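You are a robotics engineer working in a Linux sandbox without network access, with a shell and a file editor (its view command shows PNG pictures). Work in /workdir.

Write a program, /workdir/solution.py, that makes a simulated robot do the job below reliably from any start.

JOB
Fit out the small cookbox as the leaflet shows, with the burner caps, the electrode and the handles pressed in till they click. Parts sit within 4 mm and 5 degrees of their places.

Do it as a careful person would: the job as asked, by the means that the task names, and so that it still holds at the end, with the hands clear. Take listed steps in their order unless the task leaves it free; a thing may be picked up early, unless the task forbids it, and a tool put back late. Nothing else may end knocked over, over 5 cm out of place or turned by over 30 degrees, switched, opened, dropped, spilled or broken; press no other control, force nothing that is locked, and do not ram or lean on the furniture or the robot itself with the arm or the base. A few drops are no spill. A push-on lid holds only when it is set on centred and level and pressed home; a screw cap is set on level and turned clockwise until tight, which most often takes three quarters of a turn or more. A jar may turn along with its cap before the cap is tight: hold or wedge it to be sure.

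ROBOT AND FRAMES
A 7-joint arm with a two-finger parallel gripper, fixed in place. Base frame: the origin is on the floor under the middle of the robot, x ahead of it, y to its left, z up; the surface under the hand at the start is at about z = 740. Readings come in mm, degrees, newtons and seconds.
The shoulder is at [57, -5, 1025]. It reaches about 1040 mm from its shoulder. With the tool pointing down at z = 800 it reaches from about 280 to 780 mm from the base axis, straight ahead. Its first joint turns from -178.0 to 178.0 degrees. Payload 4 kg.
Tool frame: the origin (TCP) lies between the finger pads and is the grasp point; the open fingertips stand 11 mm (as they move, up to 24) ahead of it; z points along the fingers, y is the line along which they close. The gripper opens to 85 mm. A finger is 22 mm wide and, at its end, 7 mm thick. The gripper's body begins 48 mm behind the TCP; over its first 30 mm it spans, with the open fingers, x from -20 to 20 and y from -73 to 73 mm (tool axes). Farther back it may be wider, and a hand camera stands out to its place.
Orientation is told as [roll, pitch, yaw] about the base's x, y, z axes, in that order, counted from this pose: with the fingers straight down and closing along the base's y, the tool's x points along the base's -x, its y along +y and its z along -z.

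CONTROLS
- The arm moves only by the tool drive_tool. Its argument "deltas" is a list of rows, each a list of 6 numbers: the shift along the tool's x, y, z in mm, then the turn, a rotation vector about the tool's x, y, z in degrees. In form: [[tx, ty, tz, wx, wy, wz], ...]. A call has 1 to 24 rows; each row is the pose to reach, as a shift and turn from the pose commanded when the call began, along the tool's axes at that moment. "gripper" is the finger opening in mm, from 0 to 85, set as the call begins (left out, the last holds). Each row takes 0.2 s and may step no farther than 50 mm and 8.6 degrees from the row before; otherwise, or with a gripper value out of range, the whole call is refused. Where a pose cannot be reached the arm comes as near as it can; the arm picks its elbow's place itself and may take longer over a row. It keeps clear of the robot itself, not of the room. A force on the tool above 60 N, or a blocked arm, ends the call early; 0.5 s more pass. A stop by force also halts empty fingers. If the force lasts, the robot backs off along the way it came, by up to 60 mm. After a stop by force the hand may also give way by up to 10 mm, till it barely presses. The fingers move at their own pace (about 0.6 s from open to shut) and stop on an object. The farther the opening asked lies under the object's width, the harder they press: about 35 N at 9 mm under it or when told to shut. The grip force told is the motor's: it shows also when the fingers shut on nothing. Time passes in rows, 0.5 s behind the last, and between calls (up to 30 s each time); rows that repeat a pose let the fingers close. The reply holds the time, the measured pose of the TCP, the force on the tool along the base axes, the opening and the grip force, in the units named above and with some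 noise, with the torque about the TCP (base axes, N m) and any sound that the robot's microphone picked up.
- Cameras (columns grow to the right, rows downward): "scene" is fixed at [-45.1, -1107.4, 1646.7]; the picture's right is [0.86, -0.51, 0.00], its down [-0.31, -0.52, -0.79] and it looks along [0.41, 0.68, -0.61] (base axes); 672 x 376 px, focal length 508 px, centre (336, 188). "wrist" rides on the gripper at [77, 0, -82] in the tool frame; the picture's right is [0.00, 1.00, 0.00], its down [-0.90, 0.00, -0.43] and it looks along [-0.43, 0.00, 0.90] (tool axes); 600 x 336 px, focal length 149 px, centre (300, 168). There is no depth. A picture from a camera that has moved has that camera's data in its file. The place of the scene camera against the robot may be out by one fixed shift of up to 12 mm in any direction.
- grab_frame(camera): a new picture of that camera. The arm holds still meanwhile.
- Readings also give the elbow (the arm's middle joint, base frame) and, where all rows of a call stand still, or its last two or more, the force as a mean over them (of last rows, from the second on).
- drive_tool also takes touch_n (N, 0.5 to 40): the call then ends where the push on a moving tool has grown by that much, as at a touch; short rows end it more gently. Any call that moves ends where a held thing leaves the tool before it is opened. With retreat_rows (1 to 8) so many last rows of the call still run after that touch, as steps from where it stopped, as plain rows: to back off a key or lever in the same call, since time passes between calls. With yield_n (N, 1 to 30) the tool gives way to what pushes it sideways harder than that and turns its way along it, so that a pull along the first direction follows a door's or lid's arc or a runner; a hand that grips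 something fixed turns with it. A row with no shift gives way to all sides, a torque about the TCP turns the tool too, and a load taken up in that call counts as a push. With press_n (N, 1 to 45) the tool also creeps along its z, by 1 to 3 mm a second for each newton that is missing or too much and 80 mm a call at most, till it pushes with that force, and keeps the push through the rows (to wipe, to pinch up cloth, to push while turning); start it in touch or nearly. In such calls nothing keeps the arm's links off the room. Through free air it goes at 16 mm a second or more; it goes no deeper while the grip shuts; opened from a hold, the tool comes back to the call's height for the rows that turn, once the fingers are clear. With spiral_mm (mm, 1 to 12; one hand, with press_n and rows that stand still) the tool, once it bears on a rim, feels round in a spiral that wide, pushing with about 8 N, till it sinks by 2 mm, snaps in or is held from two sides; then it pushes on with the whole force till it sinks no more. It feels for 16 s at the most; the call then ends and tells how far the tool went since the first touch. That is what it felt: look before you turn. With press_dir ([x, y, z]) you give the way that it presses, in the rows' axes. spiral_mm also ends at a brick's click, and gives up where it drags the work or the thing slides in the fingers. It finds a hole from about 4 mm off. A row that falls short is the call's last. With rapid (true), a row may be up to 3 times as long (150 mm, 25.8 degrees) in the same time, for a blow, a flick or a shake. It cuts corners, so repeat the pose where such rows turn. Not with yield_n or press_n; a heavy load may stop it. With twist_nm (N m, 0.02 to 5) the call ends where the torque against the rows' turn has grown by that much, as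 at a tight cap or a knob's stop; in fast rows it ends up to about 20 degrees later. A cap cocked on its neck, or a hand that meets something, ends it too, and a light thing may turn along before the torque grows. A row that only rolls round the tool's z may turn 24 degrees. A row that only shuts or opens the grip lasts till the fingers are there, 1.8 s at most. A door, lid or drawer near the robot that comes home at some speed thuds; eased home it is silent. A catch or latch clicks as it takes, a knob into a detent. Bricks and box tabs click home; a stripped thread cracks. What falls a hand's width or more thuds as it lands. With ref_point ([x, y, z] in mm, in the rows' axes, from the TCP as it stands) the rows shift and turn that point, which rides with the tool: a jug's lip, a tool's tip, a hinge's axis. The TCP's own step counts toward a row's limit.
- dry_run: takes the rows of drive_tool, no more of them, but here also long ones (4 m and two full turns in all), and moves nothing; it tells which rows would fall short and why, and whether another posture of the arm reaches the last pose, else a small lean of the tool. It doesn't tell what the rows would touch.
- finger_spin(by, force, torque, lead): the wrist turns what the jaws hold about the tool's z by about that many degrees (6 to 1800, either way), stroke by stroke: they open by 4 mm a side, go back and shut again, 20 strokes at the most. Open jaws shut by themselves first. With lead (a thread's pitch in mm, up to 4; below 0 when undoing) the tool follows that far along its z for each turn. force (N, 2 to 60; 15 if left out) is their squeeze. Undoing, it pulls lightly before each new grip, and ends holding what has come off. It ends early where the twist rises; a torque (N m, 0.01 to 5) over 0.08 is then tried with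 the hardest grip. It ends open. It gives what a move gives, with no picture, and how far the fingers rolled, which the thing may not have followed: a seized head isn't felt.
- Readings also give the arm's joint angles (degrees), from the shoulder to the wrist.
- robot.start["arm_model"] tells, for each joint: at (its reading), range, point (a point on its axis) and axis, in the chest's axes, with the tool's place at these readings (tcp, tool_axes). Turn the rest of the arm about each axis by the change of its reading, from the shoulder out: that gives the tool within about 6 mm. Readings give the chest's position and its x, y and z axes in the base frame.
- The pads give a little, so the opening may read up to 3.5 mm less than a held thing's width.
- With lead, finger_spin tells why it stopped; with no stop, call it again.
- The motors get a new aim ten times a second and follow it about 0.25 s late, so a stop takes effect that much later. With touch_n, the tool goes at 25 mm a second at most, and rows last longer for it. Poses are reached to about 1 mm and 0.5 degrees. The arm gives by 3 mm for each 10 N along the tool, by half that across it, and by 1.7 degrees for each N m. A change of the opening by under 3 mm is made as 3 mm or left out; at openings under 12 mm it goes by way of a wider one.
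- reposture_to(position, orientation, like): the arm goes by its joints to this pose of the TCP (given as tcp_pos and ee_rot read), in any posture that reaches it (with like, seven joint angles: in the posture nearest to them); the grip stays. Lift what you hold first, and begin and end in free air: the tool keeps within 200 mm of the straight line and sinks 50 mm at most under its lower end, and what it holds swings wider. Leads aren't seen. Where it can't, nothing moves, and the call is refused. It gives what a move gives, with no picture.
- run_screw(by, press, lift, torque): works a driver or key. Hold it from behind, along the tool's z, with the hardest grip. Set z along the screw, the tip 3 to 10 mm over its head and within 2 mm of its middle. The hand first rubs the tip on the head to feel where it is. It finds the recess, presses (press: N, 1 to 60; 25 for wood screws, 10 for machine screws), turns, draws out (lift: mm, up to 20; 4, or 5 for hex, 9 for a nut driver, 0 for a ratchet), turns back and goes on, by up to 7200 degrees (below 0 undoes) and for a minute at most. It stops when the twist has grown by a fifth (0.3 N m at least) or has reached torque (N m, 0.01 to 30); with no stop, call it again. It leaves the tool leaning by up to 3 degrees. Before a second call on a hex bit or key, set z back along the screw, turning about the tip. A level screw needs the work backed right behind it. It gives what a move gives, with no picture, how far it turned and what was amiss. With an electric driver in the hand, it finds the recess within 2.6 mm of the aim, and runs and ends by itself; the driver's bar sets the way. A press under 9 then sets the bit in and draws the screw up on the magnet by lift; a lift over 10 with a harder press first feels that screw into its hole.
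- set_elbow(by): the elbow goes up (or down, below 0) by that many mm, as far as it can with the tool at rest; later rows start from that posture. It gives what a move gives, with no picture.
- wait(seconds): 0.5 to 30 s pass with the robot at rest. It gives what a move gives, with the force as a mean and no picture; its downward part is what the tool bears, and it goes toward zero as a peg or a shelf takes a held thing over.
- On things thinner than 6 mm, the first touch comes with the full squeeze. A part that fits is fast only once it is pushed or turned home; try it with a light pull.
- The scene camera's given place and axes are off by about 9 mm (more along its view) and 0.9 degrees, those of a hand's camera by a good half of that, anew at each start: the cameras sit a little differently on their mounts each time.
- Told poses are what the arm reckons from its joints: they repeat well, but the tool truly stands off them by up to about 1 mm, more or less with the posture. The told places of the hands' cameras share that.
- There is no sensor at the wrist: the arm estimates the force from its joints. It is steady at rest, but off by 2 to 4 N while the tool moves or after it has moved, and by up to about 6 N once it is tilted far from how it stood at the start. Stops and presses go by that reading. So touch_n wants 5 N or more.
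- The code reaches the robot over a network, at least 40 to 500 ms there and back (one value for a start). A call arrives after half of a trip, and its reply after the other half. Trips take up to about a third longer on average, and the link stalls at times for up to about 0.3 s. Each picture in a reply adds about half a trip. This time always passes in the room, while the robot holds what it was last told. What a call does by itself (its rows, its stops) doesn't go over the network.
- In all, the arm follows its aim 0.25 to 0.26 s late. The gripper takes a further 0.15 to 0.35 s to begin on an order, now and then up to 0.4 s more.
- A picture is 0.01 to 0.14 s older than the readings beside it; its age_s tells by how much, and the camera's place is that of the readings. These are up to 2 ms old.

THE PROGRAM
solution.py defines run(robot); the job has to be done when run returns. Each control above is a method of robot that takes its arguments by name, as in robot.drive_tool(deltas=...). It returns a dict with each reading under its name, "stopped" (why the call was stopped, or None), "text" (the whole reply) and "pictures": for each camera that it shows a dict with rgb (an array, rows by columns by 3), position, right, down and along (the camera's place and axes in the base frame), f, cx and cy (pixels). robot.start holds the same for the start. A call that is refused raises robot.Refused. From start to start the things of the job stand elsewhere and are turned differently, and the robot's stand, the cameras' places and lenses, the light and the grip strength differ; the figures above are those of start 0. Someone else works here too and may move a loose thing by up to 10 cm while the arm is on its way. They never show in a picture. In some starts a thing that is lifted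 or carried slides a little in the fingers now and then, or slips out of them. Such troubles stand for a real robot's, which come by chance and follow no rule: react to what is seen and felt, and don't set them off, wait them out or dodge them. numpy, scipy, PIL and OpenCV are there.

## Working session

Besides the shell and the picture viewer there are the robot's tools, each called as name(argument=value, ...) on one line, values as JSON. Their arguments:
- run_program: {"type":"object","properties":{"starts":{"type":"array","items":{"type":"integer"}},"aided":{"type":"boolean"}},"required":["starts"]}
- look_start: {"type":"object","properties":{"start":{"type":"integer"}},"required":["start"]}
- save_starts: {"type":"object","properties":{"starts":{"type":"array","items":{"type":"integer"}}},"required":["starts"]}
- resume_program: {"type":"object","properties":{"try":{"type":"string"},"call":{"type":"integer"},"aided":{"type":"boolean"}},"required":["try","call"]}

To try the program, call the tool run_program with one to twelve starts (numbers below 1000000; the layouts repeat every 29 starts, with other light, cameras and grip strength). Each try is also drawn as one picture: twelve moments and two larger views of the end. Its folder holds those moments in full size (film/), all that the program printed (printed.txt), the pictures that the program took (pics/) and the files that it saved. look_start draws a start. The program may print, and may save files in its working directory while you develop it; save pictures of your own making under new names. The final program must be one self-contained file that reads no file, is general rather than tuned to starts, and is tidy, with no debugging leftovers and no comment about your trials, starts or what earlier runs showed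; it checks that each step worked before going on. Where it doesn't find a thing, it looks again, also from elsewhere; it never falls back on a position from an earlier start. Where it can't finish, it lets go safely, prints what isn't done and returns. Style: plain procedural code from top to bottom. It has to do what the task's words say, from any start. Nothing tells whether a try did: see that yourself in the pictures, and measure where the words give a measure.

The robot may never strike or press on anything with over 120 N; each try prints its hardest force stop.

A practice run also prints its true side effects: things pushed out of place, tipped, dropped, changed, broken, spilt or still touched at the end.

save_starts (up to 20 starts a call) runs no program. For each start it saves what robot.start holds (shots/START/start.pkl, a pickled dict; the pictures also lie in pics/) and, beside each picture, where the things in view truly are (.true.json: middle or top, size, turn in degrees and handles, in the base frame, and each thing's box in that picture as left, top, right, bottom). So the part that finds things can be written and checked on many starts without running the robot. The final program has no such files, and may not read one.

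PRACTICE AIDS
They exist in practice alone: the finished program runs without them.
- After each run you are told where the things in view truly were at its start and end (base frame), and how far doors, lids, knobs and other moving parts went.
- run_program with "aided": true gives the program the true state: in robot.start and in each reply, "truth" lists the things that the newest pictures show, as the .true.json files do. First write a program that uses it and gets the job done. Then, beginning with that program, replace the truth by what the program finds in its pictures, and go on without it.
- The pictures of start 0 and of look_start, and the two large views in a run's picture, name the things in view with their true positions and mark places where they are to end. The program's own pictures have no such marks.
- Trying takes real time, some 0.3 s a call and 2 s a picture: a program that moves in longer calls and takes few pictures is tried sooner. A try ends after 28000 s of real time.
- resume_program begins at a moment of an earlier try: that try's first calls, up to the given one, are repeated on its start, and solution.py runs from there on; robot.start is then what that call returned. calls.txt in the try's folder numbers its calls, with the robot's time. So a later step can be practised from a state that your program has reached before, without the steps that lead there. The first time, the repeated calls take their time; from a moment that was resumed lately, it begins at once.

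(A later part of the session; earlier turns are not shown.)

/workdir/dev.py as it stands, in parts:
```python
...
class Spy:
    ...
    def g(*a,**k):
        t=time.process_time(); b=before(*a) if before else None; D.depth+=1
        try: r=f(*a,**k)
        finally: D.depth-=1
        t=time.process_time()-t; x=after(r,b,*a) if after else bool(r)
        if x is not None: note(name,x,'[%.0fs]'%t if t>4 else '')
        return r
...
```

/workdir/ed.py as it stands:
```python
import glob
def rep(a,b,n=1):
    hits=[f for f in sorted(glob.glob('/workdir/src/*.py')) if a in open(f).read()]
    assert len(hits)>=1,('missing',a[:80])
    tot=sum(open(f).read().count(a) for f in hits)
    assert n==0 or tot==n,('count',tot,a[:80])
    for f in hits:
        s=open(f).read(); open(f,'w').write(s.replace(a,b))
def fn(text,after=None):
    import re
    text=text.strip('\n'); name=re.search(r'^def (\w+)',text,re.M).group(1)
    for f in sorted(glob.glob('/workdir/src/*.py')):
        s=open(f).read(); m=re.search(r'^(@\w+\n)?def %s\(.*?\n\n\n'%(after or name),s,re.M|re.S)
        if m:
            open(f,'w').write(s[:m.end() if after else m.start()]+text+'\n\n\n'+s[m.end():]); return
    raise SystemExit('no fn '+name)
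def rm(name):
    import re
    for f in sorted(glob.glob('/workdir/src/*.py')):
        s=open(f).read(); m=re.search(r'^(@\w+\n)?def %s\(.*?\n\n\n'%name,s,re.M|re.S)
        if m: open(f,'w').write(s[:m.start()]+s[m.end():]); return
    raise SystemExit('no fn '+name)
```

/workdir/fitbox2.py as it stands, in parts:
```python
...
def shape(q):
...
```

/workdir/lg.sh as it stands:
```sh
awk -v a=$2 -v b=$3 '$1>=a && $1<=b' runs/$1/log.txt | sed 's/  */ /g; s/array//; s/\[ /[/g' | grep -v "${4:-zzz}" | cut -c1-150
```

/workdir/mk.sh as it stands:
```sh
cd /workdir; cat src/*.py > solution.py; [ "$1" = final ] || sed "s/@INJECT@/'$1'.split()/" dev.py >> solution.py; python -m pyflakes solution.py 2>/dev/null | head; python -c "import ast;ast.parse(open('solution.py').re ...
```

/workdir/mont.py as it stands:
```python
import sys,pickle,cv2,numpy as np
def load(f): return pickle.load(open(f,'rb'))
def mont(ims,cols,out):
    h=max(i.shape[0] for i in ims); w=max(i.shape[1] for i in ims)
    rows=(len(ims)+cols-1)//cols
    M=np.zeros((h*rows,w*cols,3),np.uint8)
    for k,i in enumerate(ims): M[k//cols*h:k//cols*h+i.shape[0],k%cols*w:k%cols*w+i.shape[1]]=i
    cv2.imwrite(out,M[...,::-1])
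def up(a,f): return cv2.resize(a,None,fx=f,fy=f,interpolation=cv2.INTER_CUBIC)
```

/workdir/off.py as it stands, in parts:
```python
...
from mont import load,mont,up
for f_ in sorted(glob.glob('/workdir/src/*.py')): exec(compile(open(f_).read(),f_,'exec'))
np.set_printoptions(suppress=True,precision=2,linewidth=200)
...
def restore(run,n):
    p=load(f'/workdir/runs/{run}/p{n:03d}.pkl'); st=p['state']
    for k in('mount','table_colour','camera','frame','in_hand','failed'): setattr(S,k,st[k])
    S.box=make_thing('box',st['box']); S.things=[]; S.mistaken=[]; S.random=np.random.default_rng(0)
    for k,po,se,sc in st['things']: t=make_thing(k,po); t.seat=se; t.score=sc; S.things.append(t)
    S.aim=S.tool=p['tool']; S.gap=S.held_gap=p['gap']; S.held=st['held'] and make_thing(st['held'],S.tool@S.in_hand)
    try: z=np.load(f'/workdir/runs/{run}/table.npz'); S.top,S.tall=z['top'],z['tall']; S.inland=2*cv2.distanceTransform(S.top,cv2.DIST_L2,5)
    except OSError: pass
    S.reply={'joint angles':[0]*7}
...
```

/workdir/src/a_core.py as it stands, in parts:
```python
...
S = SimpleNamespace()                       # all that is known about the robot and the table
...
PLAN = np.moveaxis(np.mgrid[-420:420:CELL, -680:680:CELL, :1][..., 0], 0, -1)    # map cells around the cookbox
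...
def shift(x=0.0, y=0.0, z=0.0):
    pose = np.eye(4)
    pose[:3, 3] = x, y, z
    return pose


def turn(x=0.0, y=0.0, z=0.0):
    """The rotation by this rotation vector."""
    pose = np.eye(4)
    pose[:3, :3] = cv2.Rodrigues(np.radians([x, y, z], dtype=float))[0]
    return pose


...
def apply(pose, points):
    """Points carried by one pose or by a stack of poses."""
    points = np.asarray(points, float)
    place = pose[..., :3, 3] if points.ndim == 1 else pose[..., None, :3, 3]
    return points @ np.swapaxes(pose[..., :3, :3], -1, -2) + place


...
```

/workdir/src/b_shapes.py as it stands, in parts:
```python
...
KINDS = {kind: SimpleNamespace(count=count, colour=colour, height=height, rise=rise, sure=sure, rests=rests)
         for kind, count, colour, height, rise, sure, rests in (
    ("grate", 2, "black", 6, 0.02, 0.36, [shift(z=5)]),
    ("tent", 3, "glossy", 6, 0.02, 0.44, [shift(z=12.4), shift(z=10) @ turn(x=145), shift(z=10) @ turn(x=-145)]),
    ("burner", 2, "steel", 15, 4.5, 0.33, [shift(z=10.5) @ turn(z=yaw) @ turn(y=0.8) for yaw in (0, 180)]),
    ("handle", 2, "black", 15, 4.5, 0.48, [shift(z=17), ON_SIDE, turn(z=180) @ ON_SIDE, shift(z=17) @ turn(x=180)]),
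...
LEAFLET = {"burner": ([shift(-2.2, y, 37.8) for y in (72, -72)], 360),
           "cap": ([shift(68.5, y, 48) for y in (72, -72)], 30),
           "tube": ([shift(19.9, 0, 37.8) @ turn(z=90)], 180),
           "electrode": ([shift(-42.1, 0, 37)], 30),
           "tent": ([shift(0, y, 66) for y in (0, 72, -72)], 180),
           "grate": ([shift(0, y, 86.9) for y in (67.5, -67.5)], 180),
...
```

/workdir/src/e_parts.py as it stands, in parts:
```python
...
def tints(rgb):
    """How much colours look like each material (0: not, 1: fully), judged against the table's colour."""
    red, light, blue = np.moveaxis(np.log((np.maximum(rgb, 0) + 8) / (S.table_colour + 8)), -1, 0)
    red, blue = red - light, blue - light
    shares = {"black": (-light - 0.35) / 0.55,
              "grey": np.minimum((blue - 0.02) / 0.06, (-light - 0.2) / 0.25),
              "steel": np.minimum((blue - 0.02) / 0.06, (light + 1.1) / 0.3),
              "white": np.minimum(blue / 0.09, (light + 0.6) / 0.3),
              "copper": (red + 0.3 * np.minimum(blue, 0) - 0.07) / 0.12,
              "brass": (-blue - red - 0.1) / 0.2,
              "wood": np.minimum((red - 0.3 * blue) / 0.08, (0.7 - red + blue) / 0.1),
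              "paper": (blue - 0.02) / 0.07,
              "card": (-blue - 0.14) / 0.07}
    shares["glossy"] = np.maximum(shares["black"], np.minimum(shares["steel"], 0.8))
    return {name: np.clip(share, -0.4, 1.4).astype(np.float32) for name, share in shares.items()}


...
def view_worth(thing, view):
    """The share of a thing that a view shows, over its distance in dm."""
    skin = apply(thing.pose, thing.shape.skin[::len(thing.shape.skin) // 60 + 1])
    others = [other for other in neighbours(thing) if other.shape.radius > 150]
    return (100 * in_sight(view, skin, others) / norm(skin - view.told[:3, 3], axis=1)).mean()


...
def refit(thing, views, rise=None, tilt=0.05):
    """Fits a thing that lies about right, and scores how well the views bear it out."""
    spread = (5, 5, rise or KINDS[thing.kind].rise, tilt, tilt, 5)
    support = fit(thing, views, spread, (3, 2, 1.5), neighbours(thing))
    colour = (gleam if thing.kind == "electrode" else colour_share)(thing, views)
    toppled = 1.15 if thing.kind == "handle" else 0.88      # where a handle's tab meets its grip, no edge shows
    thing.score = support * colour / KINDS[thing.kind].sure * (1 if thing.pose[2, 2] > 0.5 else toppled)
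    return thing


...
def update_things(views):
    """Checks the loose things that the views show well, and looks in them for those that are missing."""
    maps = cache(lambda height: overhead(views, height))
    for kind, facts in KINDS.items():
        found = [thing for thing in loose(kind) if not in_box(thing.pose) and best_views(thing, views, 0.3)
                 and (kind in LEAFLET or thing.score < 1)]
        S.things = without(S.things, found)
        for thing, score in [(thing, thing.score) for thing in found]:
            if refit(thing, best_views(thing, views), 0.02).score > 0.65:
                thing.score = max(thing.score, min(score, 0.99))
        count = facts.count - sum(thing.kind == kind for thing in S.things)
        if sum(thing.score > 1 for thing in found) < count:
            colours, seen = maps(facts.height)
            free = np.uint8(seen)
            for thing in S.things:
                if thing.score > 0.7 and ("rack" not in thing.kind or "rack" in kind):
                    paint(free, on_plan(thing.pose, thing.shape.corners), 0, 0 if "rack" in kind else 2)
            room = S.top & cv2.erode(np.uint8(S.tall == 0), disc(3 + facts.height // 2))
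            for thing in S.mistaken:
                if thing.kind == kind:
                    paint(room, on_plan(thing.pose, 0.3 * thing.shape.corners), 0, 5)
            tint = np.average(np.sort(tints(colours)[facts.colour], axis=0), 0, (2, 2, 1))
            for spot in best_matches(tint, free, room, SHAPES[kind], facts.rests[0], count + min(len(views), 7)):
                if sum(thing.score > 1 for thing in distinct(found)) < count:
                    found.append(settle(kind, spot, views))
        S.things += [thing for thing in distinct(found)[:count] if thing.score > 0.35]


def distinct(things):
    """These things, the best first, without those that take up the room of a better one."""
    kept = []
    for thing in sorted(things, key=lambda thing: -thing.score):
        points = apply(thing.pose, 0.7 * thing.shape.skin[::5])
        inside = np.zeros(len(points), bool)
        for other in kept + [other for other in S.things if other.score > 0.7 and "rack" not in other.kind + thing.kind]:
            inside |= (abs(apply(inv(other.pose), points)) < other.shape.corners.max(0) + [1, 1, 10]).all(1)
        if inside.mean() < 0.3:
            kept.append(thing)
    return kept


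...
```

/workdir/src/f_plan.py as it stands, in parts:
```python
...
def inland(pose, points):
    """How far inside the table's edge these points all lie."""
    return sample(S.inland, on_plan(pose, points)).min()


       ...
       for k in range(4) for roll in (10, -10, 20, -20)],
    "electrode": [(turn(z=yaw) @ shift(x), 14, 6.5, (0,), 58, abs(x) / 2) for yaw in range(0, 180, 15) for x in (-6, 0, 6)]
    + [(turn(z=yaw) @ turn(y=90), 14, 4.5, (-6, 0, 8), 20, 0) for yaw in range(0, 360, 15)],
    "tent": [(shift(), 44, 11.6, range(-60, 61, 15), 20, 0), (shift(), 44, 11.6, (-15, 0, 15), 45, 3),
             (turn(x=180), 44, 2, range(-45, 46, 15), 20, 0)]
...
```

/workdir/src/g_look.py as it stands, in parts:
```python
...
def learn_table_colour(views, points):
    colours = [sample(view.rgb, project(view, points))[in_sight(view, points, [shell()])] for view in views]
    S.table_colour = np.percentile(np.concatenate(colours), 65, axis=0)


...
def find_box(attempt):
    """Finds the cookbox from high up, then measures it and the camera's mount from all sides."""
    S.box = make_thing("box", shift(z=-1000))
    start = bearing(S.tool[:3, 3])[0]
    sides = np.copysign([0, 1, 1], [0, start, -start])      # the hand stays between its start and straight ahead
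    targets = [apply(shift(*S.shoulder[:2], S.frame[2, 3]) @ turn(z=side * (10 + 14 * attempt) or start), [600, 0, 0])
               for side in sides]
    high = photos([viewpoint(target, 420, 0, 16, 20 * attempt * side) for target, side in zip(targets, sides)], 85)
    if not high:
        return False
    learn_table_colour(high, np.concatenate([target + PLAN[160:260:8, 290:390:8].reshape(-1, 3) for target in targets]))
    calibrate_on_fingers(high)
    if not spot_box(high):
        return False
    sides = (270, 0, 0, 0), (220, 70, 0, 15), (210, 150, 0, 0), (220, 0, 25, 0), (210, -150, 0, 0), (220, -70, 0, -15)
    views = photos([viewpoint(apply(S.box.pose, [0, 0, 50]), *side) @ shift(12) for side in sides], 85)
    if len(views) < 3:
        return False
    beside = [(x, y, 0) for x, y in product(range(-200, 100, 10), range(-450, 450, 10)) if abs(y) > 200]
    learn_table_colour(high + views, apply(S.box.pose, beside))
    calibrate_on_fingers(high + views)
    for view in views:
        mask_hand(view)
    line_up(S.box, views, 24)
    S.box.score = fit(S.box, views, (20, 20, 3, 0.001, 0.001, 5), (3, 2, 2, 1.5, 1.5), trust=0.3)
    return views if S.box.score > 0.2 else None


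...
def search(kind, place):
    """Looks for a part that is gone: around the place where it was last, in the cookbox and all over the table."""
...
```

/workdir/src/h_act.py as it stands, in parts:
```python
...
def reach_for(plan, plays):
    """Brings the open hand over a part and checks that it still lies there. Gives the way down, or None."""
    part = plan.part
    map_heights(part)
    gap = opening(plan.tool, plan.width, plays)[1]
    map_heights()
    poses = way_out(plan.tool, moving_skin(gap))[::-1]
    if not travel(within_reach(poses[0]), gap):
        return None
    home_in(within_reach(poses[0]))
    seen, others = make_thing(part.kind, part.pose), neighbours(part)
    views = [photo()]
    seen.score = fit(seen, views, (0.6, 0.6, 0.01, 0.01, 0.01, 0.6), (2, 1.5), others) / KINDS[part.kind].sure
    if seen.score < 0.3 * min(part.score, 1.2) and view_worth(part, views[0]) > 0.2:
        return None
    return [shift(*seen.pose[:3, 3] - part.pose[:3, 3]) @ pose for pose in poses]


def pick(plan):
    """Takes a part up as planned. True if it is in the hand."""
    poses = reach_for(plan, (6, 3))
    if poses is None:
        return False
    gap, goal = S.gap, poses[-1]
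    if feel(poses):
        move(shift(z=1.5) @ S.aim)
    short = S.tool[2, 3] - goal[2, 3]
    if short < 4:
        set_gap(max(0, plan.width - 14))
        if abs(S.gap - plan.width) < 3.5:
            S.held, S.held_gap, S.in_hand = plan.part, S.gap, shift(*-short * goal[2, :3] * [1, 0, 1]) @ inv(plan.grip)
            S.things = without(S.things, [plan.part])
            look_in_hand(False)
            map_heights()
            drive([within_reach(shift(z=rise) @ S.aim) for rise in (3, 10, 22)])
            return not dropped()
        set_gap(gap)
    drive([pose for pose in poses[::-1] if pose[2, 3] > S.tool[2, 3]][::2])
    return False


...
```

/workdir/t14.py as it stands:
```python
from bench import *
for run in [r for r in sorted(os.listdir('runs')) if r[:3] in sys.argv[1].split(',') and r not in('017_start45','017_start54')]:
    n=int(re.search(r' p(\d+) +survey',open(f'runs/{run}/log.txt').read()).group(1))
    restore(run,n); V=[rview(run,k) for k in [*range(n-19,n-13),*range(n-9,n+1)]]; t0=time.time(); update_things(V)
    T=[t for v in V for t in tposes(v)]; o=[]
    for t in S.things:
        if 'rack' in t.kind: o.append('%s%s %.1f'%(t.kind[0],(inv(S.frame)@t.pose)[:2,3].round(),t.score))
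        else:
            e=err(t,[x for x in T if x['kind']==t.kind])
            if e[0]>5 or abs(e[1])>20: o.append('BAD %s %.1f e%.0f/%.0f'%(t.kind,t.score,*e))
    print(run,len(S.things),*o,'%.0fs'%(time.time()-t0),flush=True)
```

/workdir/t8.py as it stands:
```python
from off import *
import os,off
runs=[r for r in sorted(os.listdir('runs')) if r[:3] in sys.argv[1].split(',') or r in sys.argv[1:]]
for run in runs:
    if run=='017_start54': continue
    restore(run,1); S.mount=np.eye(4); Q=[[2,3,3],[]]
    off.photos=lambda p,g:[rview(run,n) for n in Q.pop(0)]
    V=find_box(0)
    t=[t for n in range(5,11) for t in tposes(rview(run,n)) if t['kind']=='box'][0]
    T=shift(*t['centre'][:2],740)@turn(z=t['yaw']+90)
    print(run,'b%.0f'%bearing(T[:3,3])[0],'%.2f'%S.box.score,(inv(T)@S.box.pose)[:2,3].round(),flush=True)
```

```bash
cd /workdir && cat > /tmp/e2.py <<'EOF'
import sys; sys.path.insert(0,'/workdir')
from ed import *
rep('''"wood": np.minimum((red - 0.3 * blue) / 0.08, (0.7 - red + blue) / 0.1),''','''"wood": np.minimum((red - 0.5 * blue + 0.08 * np.maximum(light, 0)) / 0.08, (0.7 - red + blue) / 0.1),''')
rep('''    thing.score = support * colour / KINDS[thing.kind].sure * (1 if thing.pose[2, 2] > 0.5 else toppled)
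''','''    thing.score = support * colour / KINDS[thing.kind].sure * (1 if thing.pose[2, 2] > 0.5 else toppled)
    thing.score *= inland(thing.pose, [0, 0, 0]) > -5
''')
rep('''    learn_table_colour(high, np.concatenate([target + PLAN[160:260:8, 290:390:8].reshape(-1, 3) for target in targets]))
''','''    learn_table_colour(high, apply(shift(*targets[0]) @ turn(z=start), PLAN[150:270:8, 130:550:8].reshape(-1, 3)))
''')
rep('''"electrode": [(turn(z=yaw) @ shift(x), 14, 6.5, (0,), 58, abs(x) / 2) for yaw in range(0, 180, 15) for x in (-6, 0, 6)]
''','''"electrode": [(turn(z=yaw) @ shift(x), 14, 6.5, (0,), 58, abs(x) / 2) for yaw in range(0, 180, 15) for x in (-6, 0, 6)]
    + [(turn(z=yaw), 14, -0.5, (0,), 10, 1.5) for yaw in range(0, 180, 15)]
''')
rep('''    if short < 4:
''','''    if short < (8 if plan.part.kind == "electrode" and plan.part.pose[2, 2] > 0.9 else 4):
''')
EOF
python /tmp/e2.py; sed -i 's/Q=\[\[2,3,3\],\[\]\]/Q=[[1,2,3],[]]/' t8.py; export OMP_NUM_THREADS=1 OPENBLAS_NUM_THREADS=1
sed -i 's/S.inland=2\*cv2.distanceTransform(S.top,cv2.DIST_L2,5)/S.inland=2*(cv2.distanceTransform(S.top,cv2.DIST_L2,5)-cv2.distanceTransform(1-S.top,cv2.DIST_L2,5))/' off.py
(python t8.py 019; python t14.py 018) > /tmp/a.txt 2>&1 & python t14.py 019,017 > /tmp/b.txt 2>&1; wait; cat /tmp/a.txt /tmp/b.txt
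```

```text
019_start36 b4 0.45 [-2.  0.]
019_start42 b-55 0.53 [-2.  1.]
019_start54 b9 0.28 [-2. -1.]
019_start56 b17 0.55 [-1. -1.]
019_start57 b-1 0.36 [-2.  0.]
019_start58 b-6 0.50 [-1.  1.]
019_start60 b17 0.27 [3. 1.]
019_start64 b-6 0.41 [-3.  0.]
019_start66 b-11 0.43 [-1. -0.]
019_start67 b4 0.38 [-3.  1.]
019_start68 b-1 0.36 [-2.  1.]
019_start69 b-6 0.30 [-2.  0.]
018_start30 15 h[-223.    0.] 1.4 b[-193.  325.] 1.1 21s
018_start32 15 BAD burner 0.8 e2/-48 h[-223.   -0.] 2.2 b[-193.  326.] 2.0 20s
018_start33 15 h[-223.    0.] 2.4 b[-192.  326.] 1.6 18s
018_start34 15 h[-223.   -0.] 1.8 b[-193.  326.] 1.7 23s
018_start36 15 BAD burner 0.8 e2/-30 h[-223.    0.] 1.8 b[-193.  326.] 1.5 19s
018_start42 15 h[-223.   -0.] 2.0 b[-193.  326.] 1.7 25s
018_start45 15 h[-223.    1.] 1.9 b[-193.  326.] 1.7 20s
018_start48 15 h[-223.    0.] 2.1 b[-193.  326.] 1.5 28s
018_start49 15 h[-223.   -0.] 2.2 b[-193.  326.] 1.4 26s
018_start54 15 h[-223.    0.] 1.6 b[-193.  326.] 1.2 22s
018_start56 15 h[-223.   -1.] 2.4 b[-193.  325.] 1.6 21s
018_start57 15 h[-222.    1.] 1.5 b[-192.  326.] 1.2 28s
017_start44 15 h[-223.   -0.] 1.9 b[-193.  326.] 1.3 22s
017_start46 15 h[-223.    0.] 1.4 b[-192.  326.] 1.2 19s
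017_start47 15 h[-223.    1.] 2.1 b[-192.  327.] 1.6 21s
017_start48 15 h[-223.    0.] 2.1 b[-193.  326.] 1.5 27s
017_start49 15 h[-223.   -0.] 2.2 b[-193.  326.] 1.4 29s
017_start50 15 h[-223.    0.] 1.1 b[-192.  325.] 1.3 24s
017_start51 15 h[-223.    1.] 1.1 b[-193.  325.] 0.9 42s
017_start52 15 h[-223.   -0.] 2.1 b[-193.  326.] 1.6 17s
017_start53 15 h[-223.    0.] 1.7 b[-193.  326.] 1.6 20s
017_start55 15 h[-223.    0.] 2.1 b[-193.  326.] 1.7 18s
019_start36 15 BAD burner 0.9 e2/-30 h[-223.   -0.] 1.7 b[-193.  326.] 1.5 20s
019_start42 15 h[-223.   -0.] 1.9 b[-193.  326.] 1.6 24s
019_start54 15 h[-223.    0.] 1.5 b[-193.  326.] 1.2 22s
019_start56 15 h[-223.   -1.] 2.3 b[-193.  325.] 1.6 21s
019_start57 15 h[-223.    1.] 1.4 b[-192.  326.] 1.2 27s
019_start58 15 BAD burner 1.3 e2/-32 h[-223.    0.] 1.1 b[-193.  326.] 1.7 22s
019_start60 15 h[121.  17.] 1.1 b[-192.  326.] 1.0 30s
019_start64 15 h[-223.   -0.] 1.6 b[-194.  326.] 1.2 31s
019_start66 15 h[-223.    0.] 1.6 b[-192.  326.] 1.6 19s
019_start67 15 h[-223.    0.] 1.8 b[-193.  326.] 1.3 28s
019_start68 15 h[-223.    0.] 1.6 b[-193.  326.] 1.3 BAD tube 0.5 e9/0 42s
019_start69 15 h[-223.   -0.] 1.3 b[-193.  325.] 1.1 26s
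```

```bash
cd /workdir && bash lg.sh 019_start56 496 640 "check_box\|update_th" | head -40; echo; bash lg.sh 019_start60 171 330 "check_box" | head -40; echo;  bash lg.sh 019_start66 531 580 "check_box\|update_th"; echo; bash lg.sh 019_start58 400 500 "update_th"
```

```text
 496 c271 p99 confirm True electrode s1.00 TRUE[0.1 1.3 0.2] t0 
 496 c271 p99 seat True 
 506 c277 p102 study tent [0.1 372.8 12.5] yaw80 tilt0 s1.84 TRUE[-0.2 2.2 -0.4] y-0.2 t0 views 3 
 506 c277 p102 >> seat tent cost 0.2 lean 0,0 grip [0. 0. 10.5] to [0.3 -72.5 66. ] yaw0 tilt0
 513 c282 p103 reach_for ('NONE', 's0.05', 'TRUE[32.7 46.3 -0.4] y5.8 t0') 
 513 c282 p103 pick (False, 56.4) 
 523 c288 p106 study tent [-100.7 331.8 12.5] yaw82 tilt0 s1.54 TRUE[-0.2 1.8 -0.3] y-0.3 t0 views 3 
 523 c288 p106 >> seat tent cost 0.5 lean 0,0 grip [0. 0. 10.5] to [0.3 -72.5 66. ] yaw0 tilt0
 534 c292 p107 reach_for (([0.2, 0.1, -0. ]), 's0.93', 'TRUE[-0.2 1.8 -0.3] y-0.3 t0') 
 538 c295 p108 look_in_hand [0. -0.1 0.2 -0.2 0.1 -0.1] s0.82 TRUE[-0.6 1.7 -0.2] y-0.2 t0 
 540 c296 p108 pick (True, 44.0) 
 545 c299 p109 look_in_hand [0.4 0.3 0.3 0.1 -0.2 0.2] s0.67 TRUE[0. 0.6 -0.1] y0.3 t0 
 552 c302 p109 feel (True, 'left 0.5', ([-0.3, -71.9, 66.5])) 
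 563 c312 p113 note_if_seated True [-0.4 -72.2 67.1] yaw-0 tilt1 
 563 c312 p113 confirm True tent s1.38 TRUE[0.5 1.4 0.1] y0.2 t0 
 563 c312 p113 seat True 
 573 c318 p116 study tent [31.8 417.1 12.7] yaw85 tilt0 s1.23 TRUE[0. 2. -0.6] y-0.1 t0 views 3 
 573 c318 p116 >> seat tent cost 0.9 lean 10,10 grip [-3.1 0. 12.1] to [0.1 -0.4 66.1] yaw0 tilt0
 578 c321 p117 reach_for (([0. , 0.2, -0. ]), 's0.91', 'TRUE[0. 2. -0.6] y-0.1 t0') 
 582 c324 p118 look_in_hand [-0.1 -0.1 0.3 -0.2 -0.1 -0.1] s0.87 TRUE[-0.8 2. -0.6] y-0.2 t0 
 584 c325 p118 pick (True, 42.0) 
 584 c326 p118 ! stopped in row 1: the held thing left the tool F [-1.9, -2.3, -0.7] gap 29.6 ([551.8, 554.0, 791.9], [-0.1, 9.9, -94.9], [43.6, 69.9,
 585 c326 p118 travel ('FAILED', '[-3. -0.5 126.1] yaw-0 tilt170', '[31.6 414.1 52.1] yaw85 tilt170') 
 585 c326 p118 seat False 
 595 c334 p121 study tent [29.7 417.6 12.6] yaw86 tilt0 s1.64 TRUE[-1. 1.5 -0.5] y0.5 t0 views 3 
 595 c334 p121 search tent missing False 
 604 c340 p124 study tent [29.7 418. 12.8] yaw86 tilt0 s1.44 TRUE[-0.9 1.1 -0.6] y0.6 t0 views 3 
 604 c340 p124 >> seat tent cost 1.6 lean 10,10 grip [-3.1 0. 12.1] to [0.1 -0.4 66.1] yaw-180 tilt0
 612 c343 p125 reach_for (([0.4, -0.3, -0. ]), 's0.80', 'TRUE[-0.9 1.1 -0.6] y0.6 t0') 
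 616 c346 p126 look_in_hand [0.2 -0.1 0.9 0.1 0.1 -0. ] s0.81 TRUE[-0.3 0.9 -0.3] y0.6 t0 
 618 c347 p126 pick (True, 44.0) 
 624 c350 p127 look_in_hand [-0.2 0.2 -0.1 0.1 0.2 0.2] s0.64 TRUE[0.4 0.6 0. ] y0.5 t0 
 631 c353 p127 feel (True, 'left 0.8', ([-0.5, 0.5, 66.8])) 

 171 c76 p33 note_if_seated True [-2.5 -72.1 35.6] yaw0 tilt1 
 171 c76 p33 confirm True burner s1.11 TRUE[0.2 0.4 0.7] y0.0 t0 
 171 c76 p33 seat True 
 181 c82 p36 study burner [-219. 326.6 19.4] yaw-90 tilt0 s0.91 TRUE[-0.3 0.7 -0. ] y0.1 t1 views 3 
 181 c82 p36 >> seat burner cost 2.6 lean 10,10 grip [-13.5 0. 18.5] to [-2.5 71.9 37.7] yaw-0 tilt0
 202 c85 p37 reach_for (([0.2, 0.2, -0. ]), 's0.37', 'TRUE[-0.3 0.7 -0. ] y0.1 t1') 
 206 c88 p38 look_in_hand [0.3 0. -0.1 0. 0.4 0. ] s0.38 TRUE[0.9 0.5 -0.1] y0.1 t1 
 206 c89 p38 ! stopped in row 3: the held thing left the tool F [-1.9, 0.2, -0.3] gap 4.0 ([299.3, 481.6, 799.2], [0.4, -10.2, -90.1], [68.0, 51.7, 3.
 208 c89 p38 pick (False, 4.0) 
 217 c97 p41 update_things +burner [-218.4 324.8 18.4] yaw-91 tilt1 s1.14 TRUE[-1. -0.5 -0. ] y1.0 t11; -burner 
 217 c97 p41 study burner [-218.5 323.8 17.8] yaw-91 tilt15 s1.24 TRUE[-0.9 0.5 0.6] y0.6 t11 views 3 
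 217 c97 p41 search burner missing False 
 227 c103 p44 update_things +burner [-219.6 323.9 16.3] yaw-91 tilt1 s1.00 TRUE[0.2 0.4 2. ] y1.1 t11; -burner 
 227 c103 p44 study burner [-219.7 324. 16.2] yaw-91 tilt15 s1.01 TRUE[0.3 0.3 2.2] y1.2 t11 views 3 
 227 c103 p44 >> seat burner cost 6.2 lean 17,10 grip [1.5 0. 22. ] to [-2.5 71.9 37.7] yaw-0 tilt0
 235 c106 p45 reach_for (([-0.5, -0.4, 0. ]), 's0.27', 'TRUE[0.3 0.3 2.2] y1.2 t11') 
 240 c109 p46 look_in_hand [-0.6 -0. 0.1 -0. -0.2 -0.1] s0.27 TRUE[-0.1 1.6 1.6] y0.0 t9 
 241 c110 p46 pick (True, 18.1) 
 247 c113 p47 look_in_hand [0.2 0. -1.7 0. -0.4 0. ] s0.29 TRUE[-0.6 0.4 0.1] y0.2 t5 
 254 c116 p47 feel (True, 'left 0.9', ([-2. , 72.4, 38.7])) 
 272 c127 p51 note_if_seated True [-2. 72.4 35.6] yaw0 tilt1 
 272 c127 p51 confirm True burner s1.01 TRUE[1. -0.5 0.6] y0.0 t0 
 272 c127 p51 seat True 
 284 c133 p54 update_things +cap [-162.8 15.4 7.4] yaw2 tilt0 s1.70 TRUE[0.4 0.9 2. ] t0; +cap [-136.9 190.7 8.7] yaw20 tilt0 s0.54 TRUE[21.6 -3.4 0.7
 284 c133 p54 hunt cap [-161.9 22.8 11.3] yaw3 tilt39 s0.37 TRUE[-0.5 -6.5 -1.9] t0 [4s]
 284 c133 p54 study cap [-163.6 19.6 10.8] yaw-171 tilt18 s1.23 TRUE[1.2 -3.3 -1.5] t0 views 3 
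 301 c139 p57 update_things -cap; -cap 
 301 c139 p57 hunt cap [-116.2 186.4 8.9] yaw2 tilt2 s1.96 TRUE[0.8 0.9 0.4] t0 
 301 c139 p57 study cap [-116.1 186.4 9.1] yaw-101 tilt2 s1.85 TRUE[0.8 0.9 0.2] t0 views 3 
 301 c139 p57 >> seat cap cost 0.3 lean 2,0 grip [0. 0. 19.] to [68.3 -72.2 48. ] yaw180 tilt0
 310 c142 p58 reach_for (([0.3, 0.3, -0. ]), 's0.66', 'TRUE[0.8 0.9 0.2] t0') 
 314 c145 p59 look_in_hand [0.5 -0. 0.1 0. -0. -0. ] s0.69 TRUE[0.6 -0.8 0.4] t1 
 316 c146 p59 pick (True, 15.6) 
 321 c149 p60 look_in_hand [-0. -0. -0.3 -0. -0.1 -0. ] s0.70 TRUE[-0.3 0.1 0. ] t1 
 329 c153 p60 feel (True, 'left -1.2', ([69.5, -72.2, 49.8])) 
 329 c154 p60 ! heard: snap F [-7.8, -1.0, 29.6] gap 15.6 

 531 c327 p117 note_if_seated True [0.3 -71.6 66.6] yaw0 tilt1 
 531 c327 p117 confirm True tent s1.33 TRUE[-0.2 0.4 0.1] y-0.1 t0 
 531 c327 p117 seat True 
 543 c333 p120 study grate [-134.9 -356.1 5. ] yaw128 tilt0 s1.76 TRUE[0.3 0.5 0.2] y0.1 t0 views 3 
 543 c333 p120 >> seat grate cost 0.0 lean 0,0 grip [0. 0. 20.] to [0.1 67.4 87. ] yaw-180 tilt0
 547 c336 p121 reach_for (([0.5, 0.4, -0. ]), 's0.17', 'TRUE[20.5 94.5 0.2] y3.1 t0') 
 553 c340 p121 pick (False, 43.2) 
 571 c352 p127 study grate [-115.9 -263.1 5.2] yaw130 tilt0 s1.78 TRUE[0.5 -0.4 0. ] y0.1 t0 views 3 
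 571 c352 p127 >> seat grate cost 0.0 lean 0,0 grip [0. 0. 20.] to [0.1 67.4 87. ] yaw-180 tilt0
 576 c355 p128 reach_for (([0.1, 0.1, -0. ]), 's0.80', 'TRUE[0.5 -0.4 0. ] y0.1 t0') 
 579 c358 p129 look_in_hand [0.1 -0.2 0.3 0.1 0.1 0. ] s0.81 TRUE[0.2 -0.4 0.4] y0.1 t0 

 400 c204 p76 check_box True [0.2 0.3 -0.1] s0.52 TRUE[-0.2 -1.2] y0.0 t0 
 400 c204 p76 note_if_seated True [19.6 1.3 38. ] yaw-90 tilt1 
 400 c204 p76 confirm True tube s2.17 TRUE[-0.1 -0.1 0.1] y0.0 t0 
 400 c204 p76 seat True 
 412 c210 p79 study electrode [-143.6 130.5 20. ] yaw148 tilt0 s1.43 TRUE[0.4 -0.4 -0.1] t0 views 3 
 412 c210 p79 >> seat electrode cost 0.9 lean 0,0 grip [0. 0. 18.] to [-42.1 0.3 36.9] yaw120 tilt0
 418 c213 p80 reach_for (([0., -0., -0.]), 's0.74', 'TRUE[0.4 -0.4 -0.1] t0') 
 423 c216 p81 look_in_hand [0. -0. 0. -0. -0. -0.] s0.18 TRUE[0.2 0.2 -0.1] t1 
 425 c217 p81 pick (True, 14.0) 
 429 c220 p82 look_in_hand [0. -0. 0.2 -0. -0. 0. ] s0.72 TRUE[0. -0.5 0. ] t1 
 429 c220 p82 check_box True [0.3 -0.2 -0. ] s0.54 TRUE[-0.5 -1. ] y0.0 t0 
 436 c224 p82 feel (True, 'left 5.6', ([-41.9, 0.1, 45.6])) 
 440 c228 p83 look_in_hand [-0. -0. -0.2 -0. 0.1 -0. ] s0.64 TRUE[-0.1 -0.4 0.3] t0 
 440 c228 p83 check_box True [-0.1 0.1 -0. ] s0.53 TRUE[-0.4 -1.1] y0.0 t0 
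 446 c231 p83 feel (True, 'left -2.3', ([-42.9, -0.3, 37.7])) 
 446 c232 p83 ! heard: snap F [-6.5, -0.1, 28.6] gap 14.0 
 450 c233 p83 press (True, ([-41.9, -0.6, 32.9]), [-1.6, -0.7, 14.1]) 
 462 c243 p87 check_box True [-0.3 -0.2 0. ] s0.53 TRUE[-0.1 -0.9] y0.0 t0 
 462 c243 p87 confirm True electrode s1.00 TRUE[0. -0.9 -0.1] t0 
 462 c243 p87 seat True 
 474 c249 p90 study tent [29.9 336.3 12.6] yaw102 tilt0 s1.44 TRUE[0. -0.2 -0.8] y-0.4 t0 views 3 
 474 c249 p90 >> seat tent cost 0.4 lean 0,0 grip [0. 0. 10.5] to [-0. 72. 66.] yaw-0 tilt0
 478 c252 p91 reach_for (([0., -0., -0.]), 's0.87', 'TRUE[0. -0.2 -0.8] y-0.4 t0') 
 483 c255 p92 look_in_hand [-0.4 0. 0.3 -0.2 -0. 0. ] s0.84 TRUE[-0.2 -0.2 -0.4] y-0.5 t0 
 485 c256 p92 pick (True, 43.9) 
 491 c259 p93 look_in_hand [-0.4 0.2 -0. 0.3 -0.3 0.1] s0.68 TRUE[-0. 0.2 0. ] y-0.1 t0 
 491 c259 p93 check_box True [-0. -0.2 -0. ] s0.61 TRUE[-0.1 -0.8] y0.0 t0 
 498 c262 p93 feel (True, 'left 0.7', ([-0.8, 71.8, 66.7])) 
```

```bash
cd /workdir && cat > /tmp/q.py <<'EOF'
import sys; sys.path.insert(0,'/workdir')
from off import *
import re,collections
R=collections.defaultdict(list); H=collections.defaultdict(list)
for f in sorted(glob.glob('runs/01[6-9]_*/log.txt')):
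    for l in open(f):
        m=re.search(r'>> \w+ (\w+)',l)
        if m: k=m.group(1)
        m=re.search(r' study \w+ .* s([\d.]+)',l)
        if m: sc=float(m.group(1))
        m=re.search(r"reach_for.*'s([\d.]+)', 'TRUE\[([^\]]*)",l)
        if m: R[k].append((float(m.group(1))/KINDS[k].sure/min(sc,1.6),norm([float(x) for x in m.group(2).split()])))
        m=re.search(r"look_in_hand.* s([\d.]+) TRUE\[([^\]]*)",l)
        if m: H[k].append((float(m.group(1))/KINDS[k].sure,norm([float(x) for x in m.group(2).split()])))
for D in R,H:
  for k,v in D.items():
    v=np.array(v); g=np.sort(v[v[:,1]<4,0]); b=v[v[:,1]>=5]; print(k,len(g),'good low',g[:6],'med %.2f'%np.median(g),'bad',[(round(a,2),round(e)) for a,e in b[np.argsort(-b[:,0])][:9].tolist()])
  print()
EOF
python /tmp/q.py
```

```text
burner 89 good low [0.75 0.81 0.81 0.82 0.85 0.87] med 1.08 bad [(1.2, 7), (0.96, 6), (0.83, 6), (0.68, 12)]
cap 77 good low [0.   0.   0.   0.   0.   1.12] med 1.45 bad [(0.0, 61)]
tube 66 good low [0. 0. 0. 0. 0. 0.] med 1.41 bad []
handle 109 good low [0.9  0.92 0.93 0.94 0.95 0.96] med 1.25 bad [(1.96, 6), (1.67, 7), (1.58, 10), (1.53, 6), (1.06, 34), (1.03, 28), (1.03, 29), (0.99, 34), (0.98, 29)]
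electrode 58 good low [0.   0.   0.31 0.35 0.42 0.49] med 1.16 bad []
tent 130 good low [0.78 0.87 0.87 0.88 0.91 0.94] med 1.21 bad [(0.22, 62), (0.07, 57), (0.04, 61)]
grate 84 good low [1.04 1.09 1.12 1.13 1.15 1.15] med 1.37 bad [(1.08, 50), (0.3, 97)]

burner 180 good low [0.48 0.48 0.7  0.76 0.76 0.76] med 1.48 bad [(1.12, 14), (1.09, 7), (1.06, 7), (1.03, 13), (1.03, 7), (1.0, 7), (1.0, 8), (1.0, 6), (1.0, 8)]
cap 154 good low [0.   0.   0.   0.03 0.03 0.06] med 2.14 bad []
tube 95 good low [1.06 1.2  1.26 1.31 1.4  1.43] med 2.17 bad []
handle 216 good low [0.77 0.77 0.81 0.83 0.88 0.9 ] med 1.56 bad [(1.31, 7), (1.23, 7), (1.23, 8), (1.19, 8), (1.19, 8), (1.17, 7), (1.13, 8), (1.13, 5), (1.1, 8)]
electrode 84 good low [0.   0.   0.04 0.07 0.46 0.64] med 2.04 bad []
tent 218 good low [0.55 1.   1.07 1.09 1.09 1.11] med 1.66 bad []
grate 143 good low [1.36 1.44 1.44 1.69 1.72 1.75] med 2.08 bad [(1.53, 50), (1.28, 30), (0.92, 8)]
```

```bash
cd /workdir && cat > /tmp/e3.py <<'EOF'
import sys; sys.path.insert(0,'/workdir')
from ed import *
rep('''(red - 0.5 * blue + 0.08 * np.maximum(light, 0)) / 0.08''','''(red - blue * np.clip(0.3 + 2.5 * light, 0.3, 0.8)) / 0.08''')
rep('''    if seen.score < 0.3 * min(part.score, 1.2) and view_worth(part, views[0]) > 0.2:
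''','''    least = min(part.score, 1.6) * (0.22 if part.kind == "electrode" else 0.45)
    if seen.score < least and view_worth(part, views[0]) > 0.2:
''')
rep('''                if sum(thing.score > 1 for thing in distinct(found)) < count:
''','''                if sum(thing.score > (1 if kind in LEAFLET else 1.4) for thing in distinct(found)) < count:
''')
EOF
python /tmp/e3.py; export OMP_NUM_THREADS=1 OPENBLAS_NUM_THREADS=1
python t14.py 018,016 > /tmp/a.txt 2>&1 & python t14.py 019,017 > /tmp/b.txt 2>&1; wait; cat /tmp/a.txt /tmp/b.txt | sed 's/  */ /g; s/BAD burner[^h]*//' | cut -c10- | paste - - -; bash mk.sh ""
```

```text
Still running in the background as job /tmp/bash_jobs.1000/4e4b6859afaf (pid 8593).
```

```bash
J=/tmp/bash_jobs.1000/4e4b6859afaf; for i in $(seq 100); do [ -f $J/rc ] && break; sleep 5; done; cat $J/rc $J/stdout $J/stderr
```

```text
0
10 15 h[-223. 0.] 2.1 b[-193. 327.] 1.6 27s	11 15 h[-226. -0.] 2.1 b[-196. 326.] 1.5 32s	13 15 h[-223. -0.] 1.7 b[-193. 326.] 1.4 29s
14 15 h[-223. 0.] 2.1 b[-193. 326.] 1.2 45s	30 15 h[-223. 0.] 1.3 b[-193. 325.] 1.0 45s	32 15 h[-223. -0.] 2.2 b[-193. 326.] 1.9 21s
33 15 h[-223. 0.] 2.3 b[-192. 326.] 1.6 19s	34 15 h[-223. -0.] 1.8 b[-193. 326.] 1.6 24s	36 15 h[-223. 0.] 1.8 b[-193. 326.] 1.5 20s
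42 15 h[-223. -0.] 2.0 b[-193. 326.] 1.6 27s	45 15 h[-223. 1.] 1.9 b[-193. 326.] 1.6 24s	48 15 h[-223. 0.] 2.0 b[-193. 326.] 1.4 24s
49 15 h[-223. -0.] 2.2 b[-193. 326.] 1.4 45s	54 15 h[-223. 0.] 1.6 b[-193. 326.] 1.2 43s	56 15 h[-223. -1.] 2.3 b[-193. 325.] 1.6 23s
57 15 h[-222. 1.] 1.5 b[-192. 326.] 1.1 46s	44 15 h[-223. -0.] 1.9 b[-193. 326.] 1.3 45s	46 15 h[-223. 0.] 1.3 b[-192. 326.] 1.1 46s
47 15 h[-223. 1.] 2.1 b[-192. 327.] 1.5 22s	48 15 h[-223. 0.] 2.1 b[-193. 326.] 1.4 28s	49 15 h[-223. -0.] 2.2 b[-193. 326.] 1.4 42s
50 15 h[-223. 0.] 1.1 b[-118. -97.] 1.3 43s	51 15 h[-223. 0.] 1.2 b[-193. 325.] 0.9 51s	52 15 h[-223. -0.] 2.0 b[-193. 326.] 1.5 21s
53 15 h[-223. 0.] 1.7 b[-193. 326.] 1.5 21s	55 15 h[-223. 0.] 2.0 b[-193. 326.] 1.6 20s	36 15 h[-223. -0.] 1.7 b[-193. 326.] 1.4 24s
42 15 h[-223. -0.] 1.9 b[-193. 326.] 1.6 23s	54 15 h[-223. 0.] 1.5 b[-193. 326.] 1.1 43s	56 15 h[-223. -1.] 2.3 b[-193. 325.] 1.6 23s
57 15 h[-223. 1.] 1.4 b[-192. 326.] 1.2 44s	58 15 h[-223. 0.] 1.0 b[-193. 326.] 1.7 26s	60 15 h[-223. -0.] 1.8 b[-192. 326.] 1.0 40s
64 15 h[-223. -0.] 1.6 b[-194. 326.] 1.2 39s	66 15 h[-223. 0.] 1.6 b[-192. 326.] 1.5 22s	67 15 h[-223. 0.] 1.8 b[-193. 326.] 1.3 43s
68 15 h[-223. 0.] 1.5 b[-193. 326.] 1.3 BAD tube 0.5 e9/0 47s	69 15 h[-223. -0.] 1.2 b[-193. 325.] 1.1 44s	
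1869 solution.py
```

```bash
cd /workdir && cat > /tmp/e4.py <<'EOF'
import sys; sys.path.insert(0,'/workdir')
from ed import *
rep('''    """These things, the best first, without those that take up the room of a better one."""
''','''    """These things on the table, the best first, without those that take up the room of a better one or of the cookbox."""
''')
rep('''        if inside.mean() < 0.3:
''','''        sunk = (abs(apply(inv(S.box.pose @ shift(z=52)) @ thing.pose, thing.shape.skin)) < (106, 137, 38)).all(1)
        if inside.mean() < 0.3 and sunk.mean() < (0.3 if thing.kind in LEAFLET else 0.01):
''')
EOF
python /tmp/e4.py; export OMP_NUM_THREADS=1 OPENBLAS_NUM_THREADS=1; sed -i "s/if r\[:3\] in sys.argv\[1\].split(',') and/if (r[:3] in sys.argv[1].split(',') or r in sys.argv) and/" t14.py
python t14.py 017_start50 & python t14.py 019_start60; wait; bash mk.sh ""
```

```text
019_start60 15 h[-223.   -0.] 1.8 b[-192.  326.] 1.0 35s
017_start50 15 h[-223.    0.] 1.1 b[-192.  325.] 1.3 37s
1870 solution.py
```

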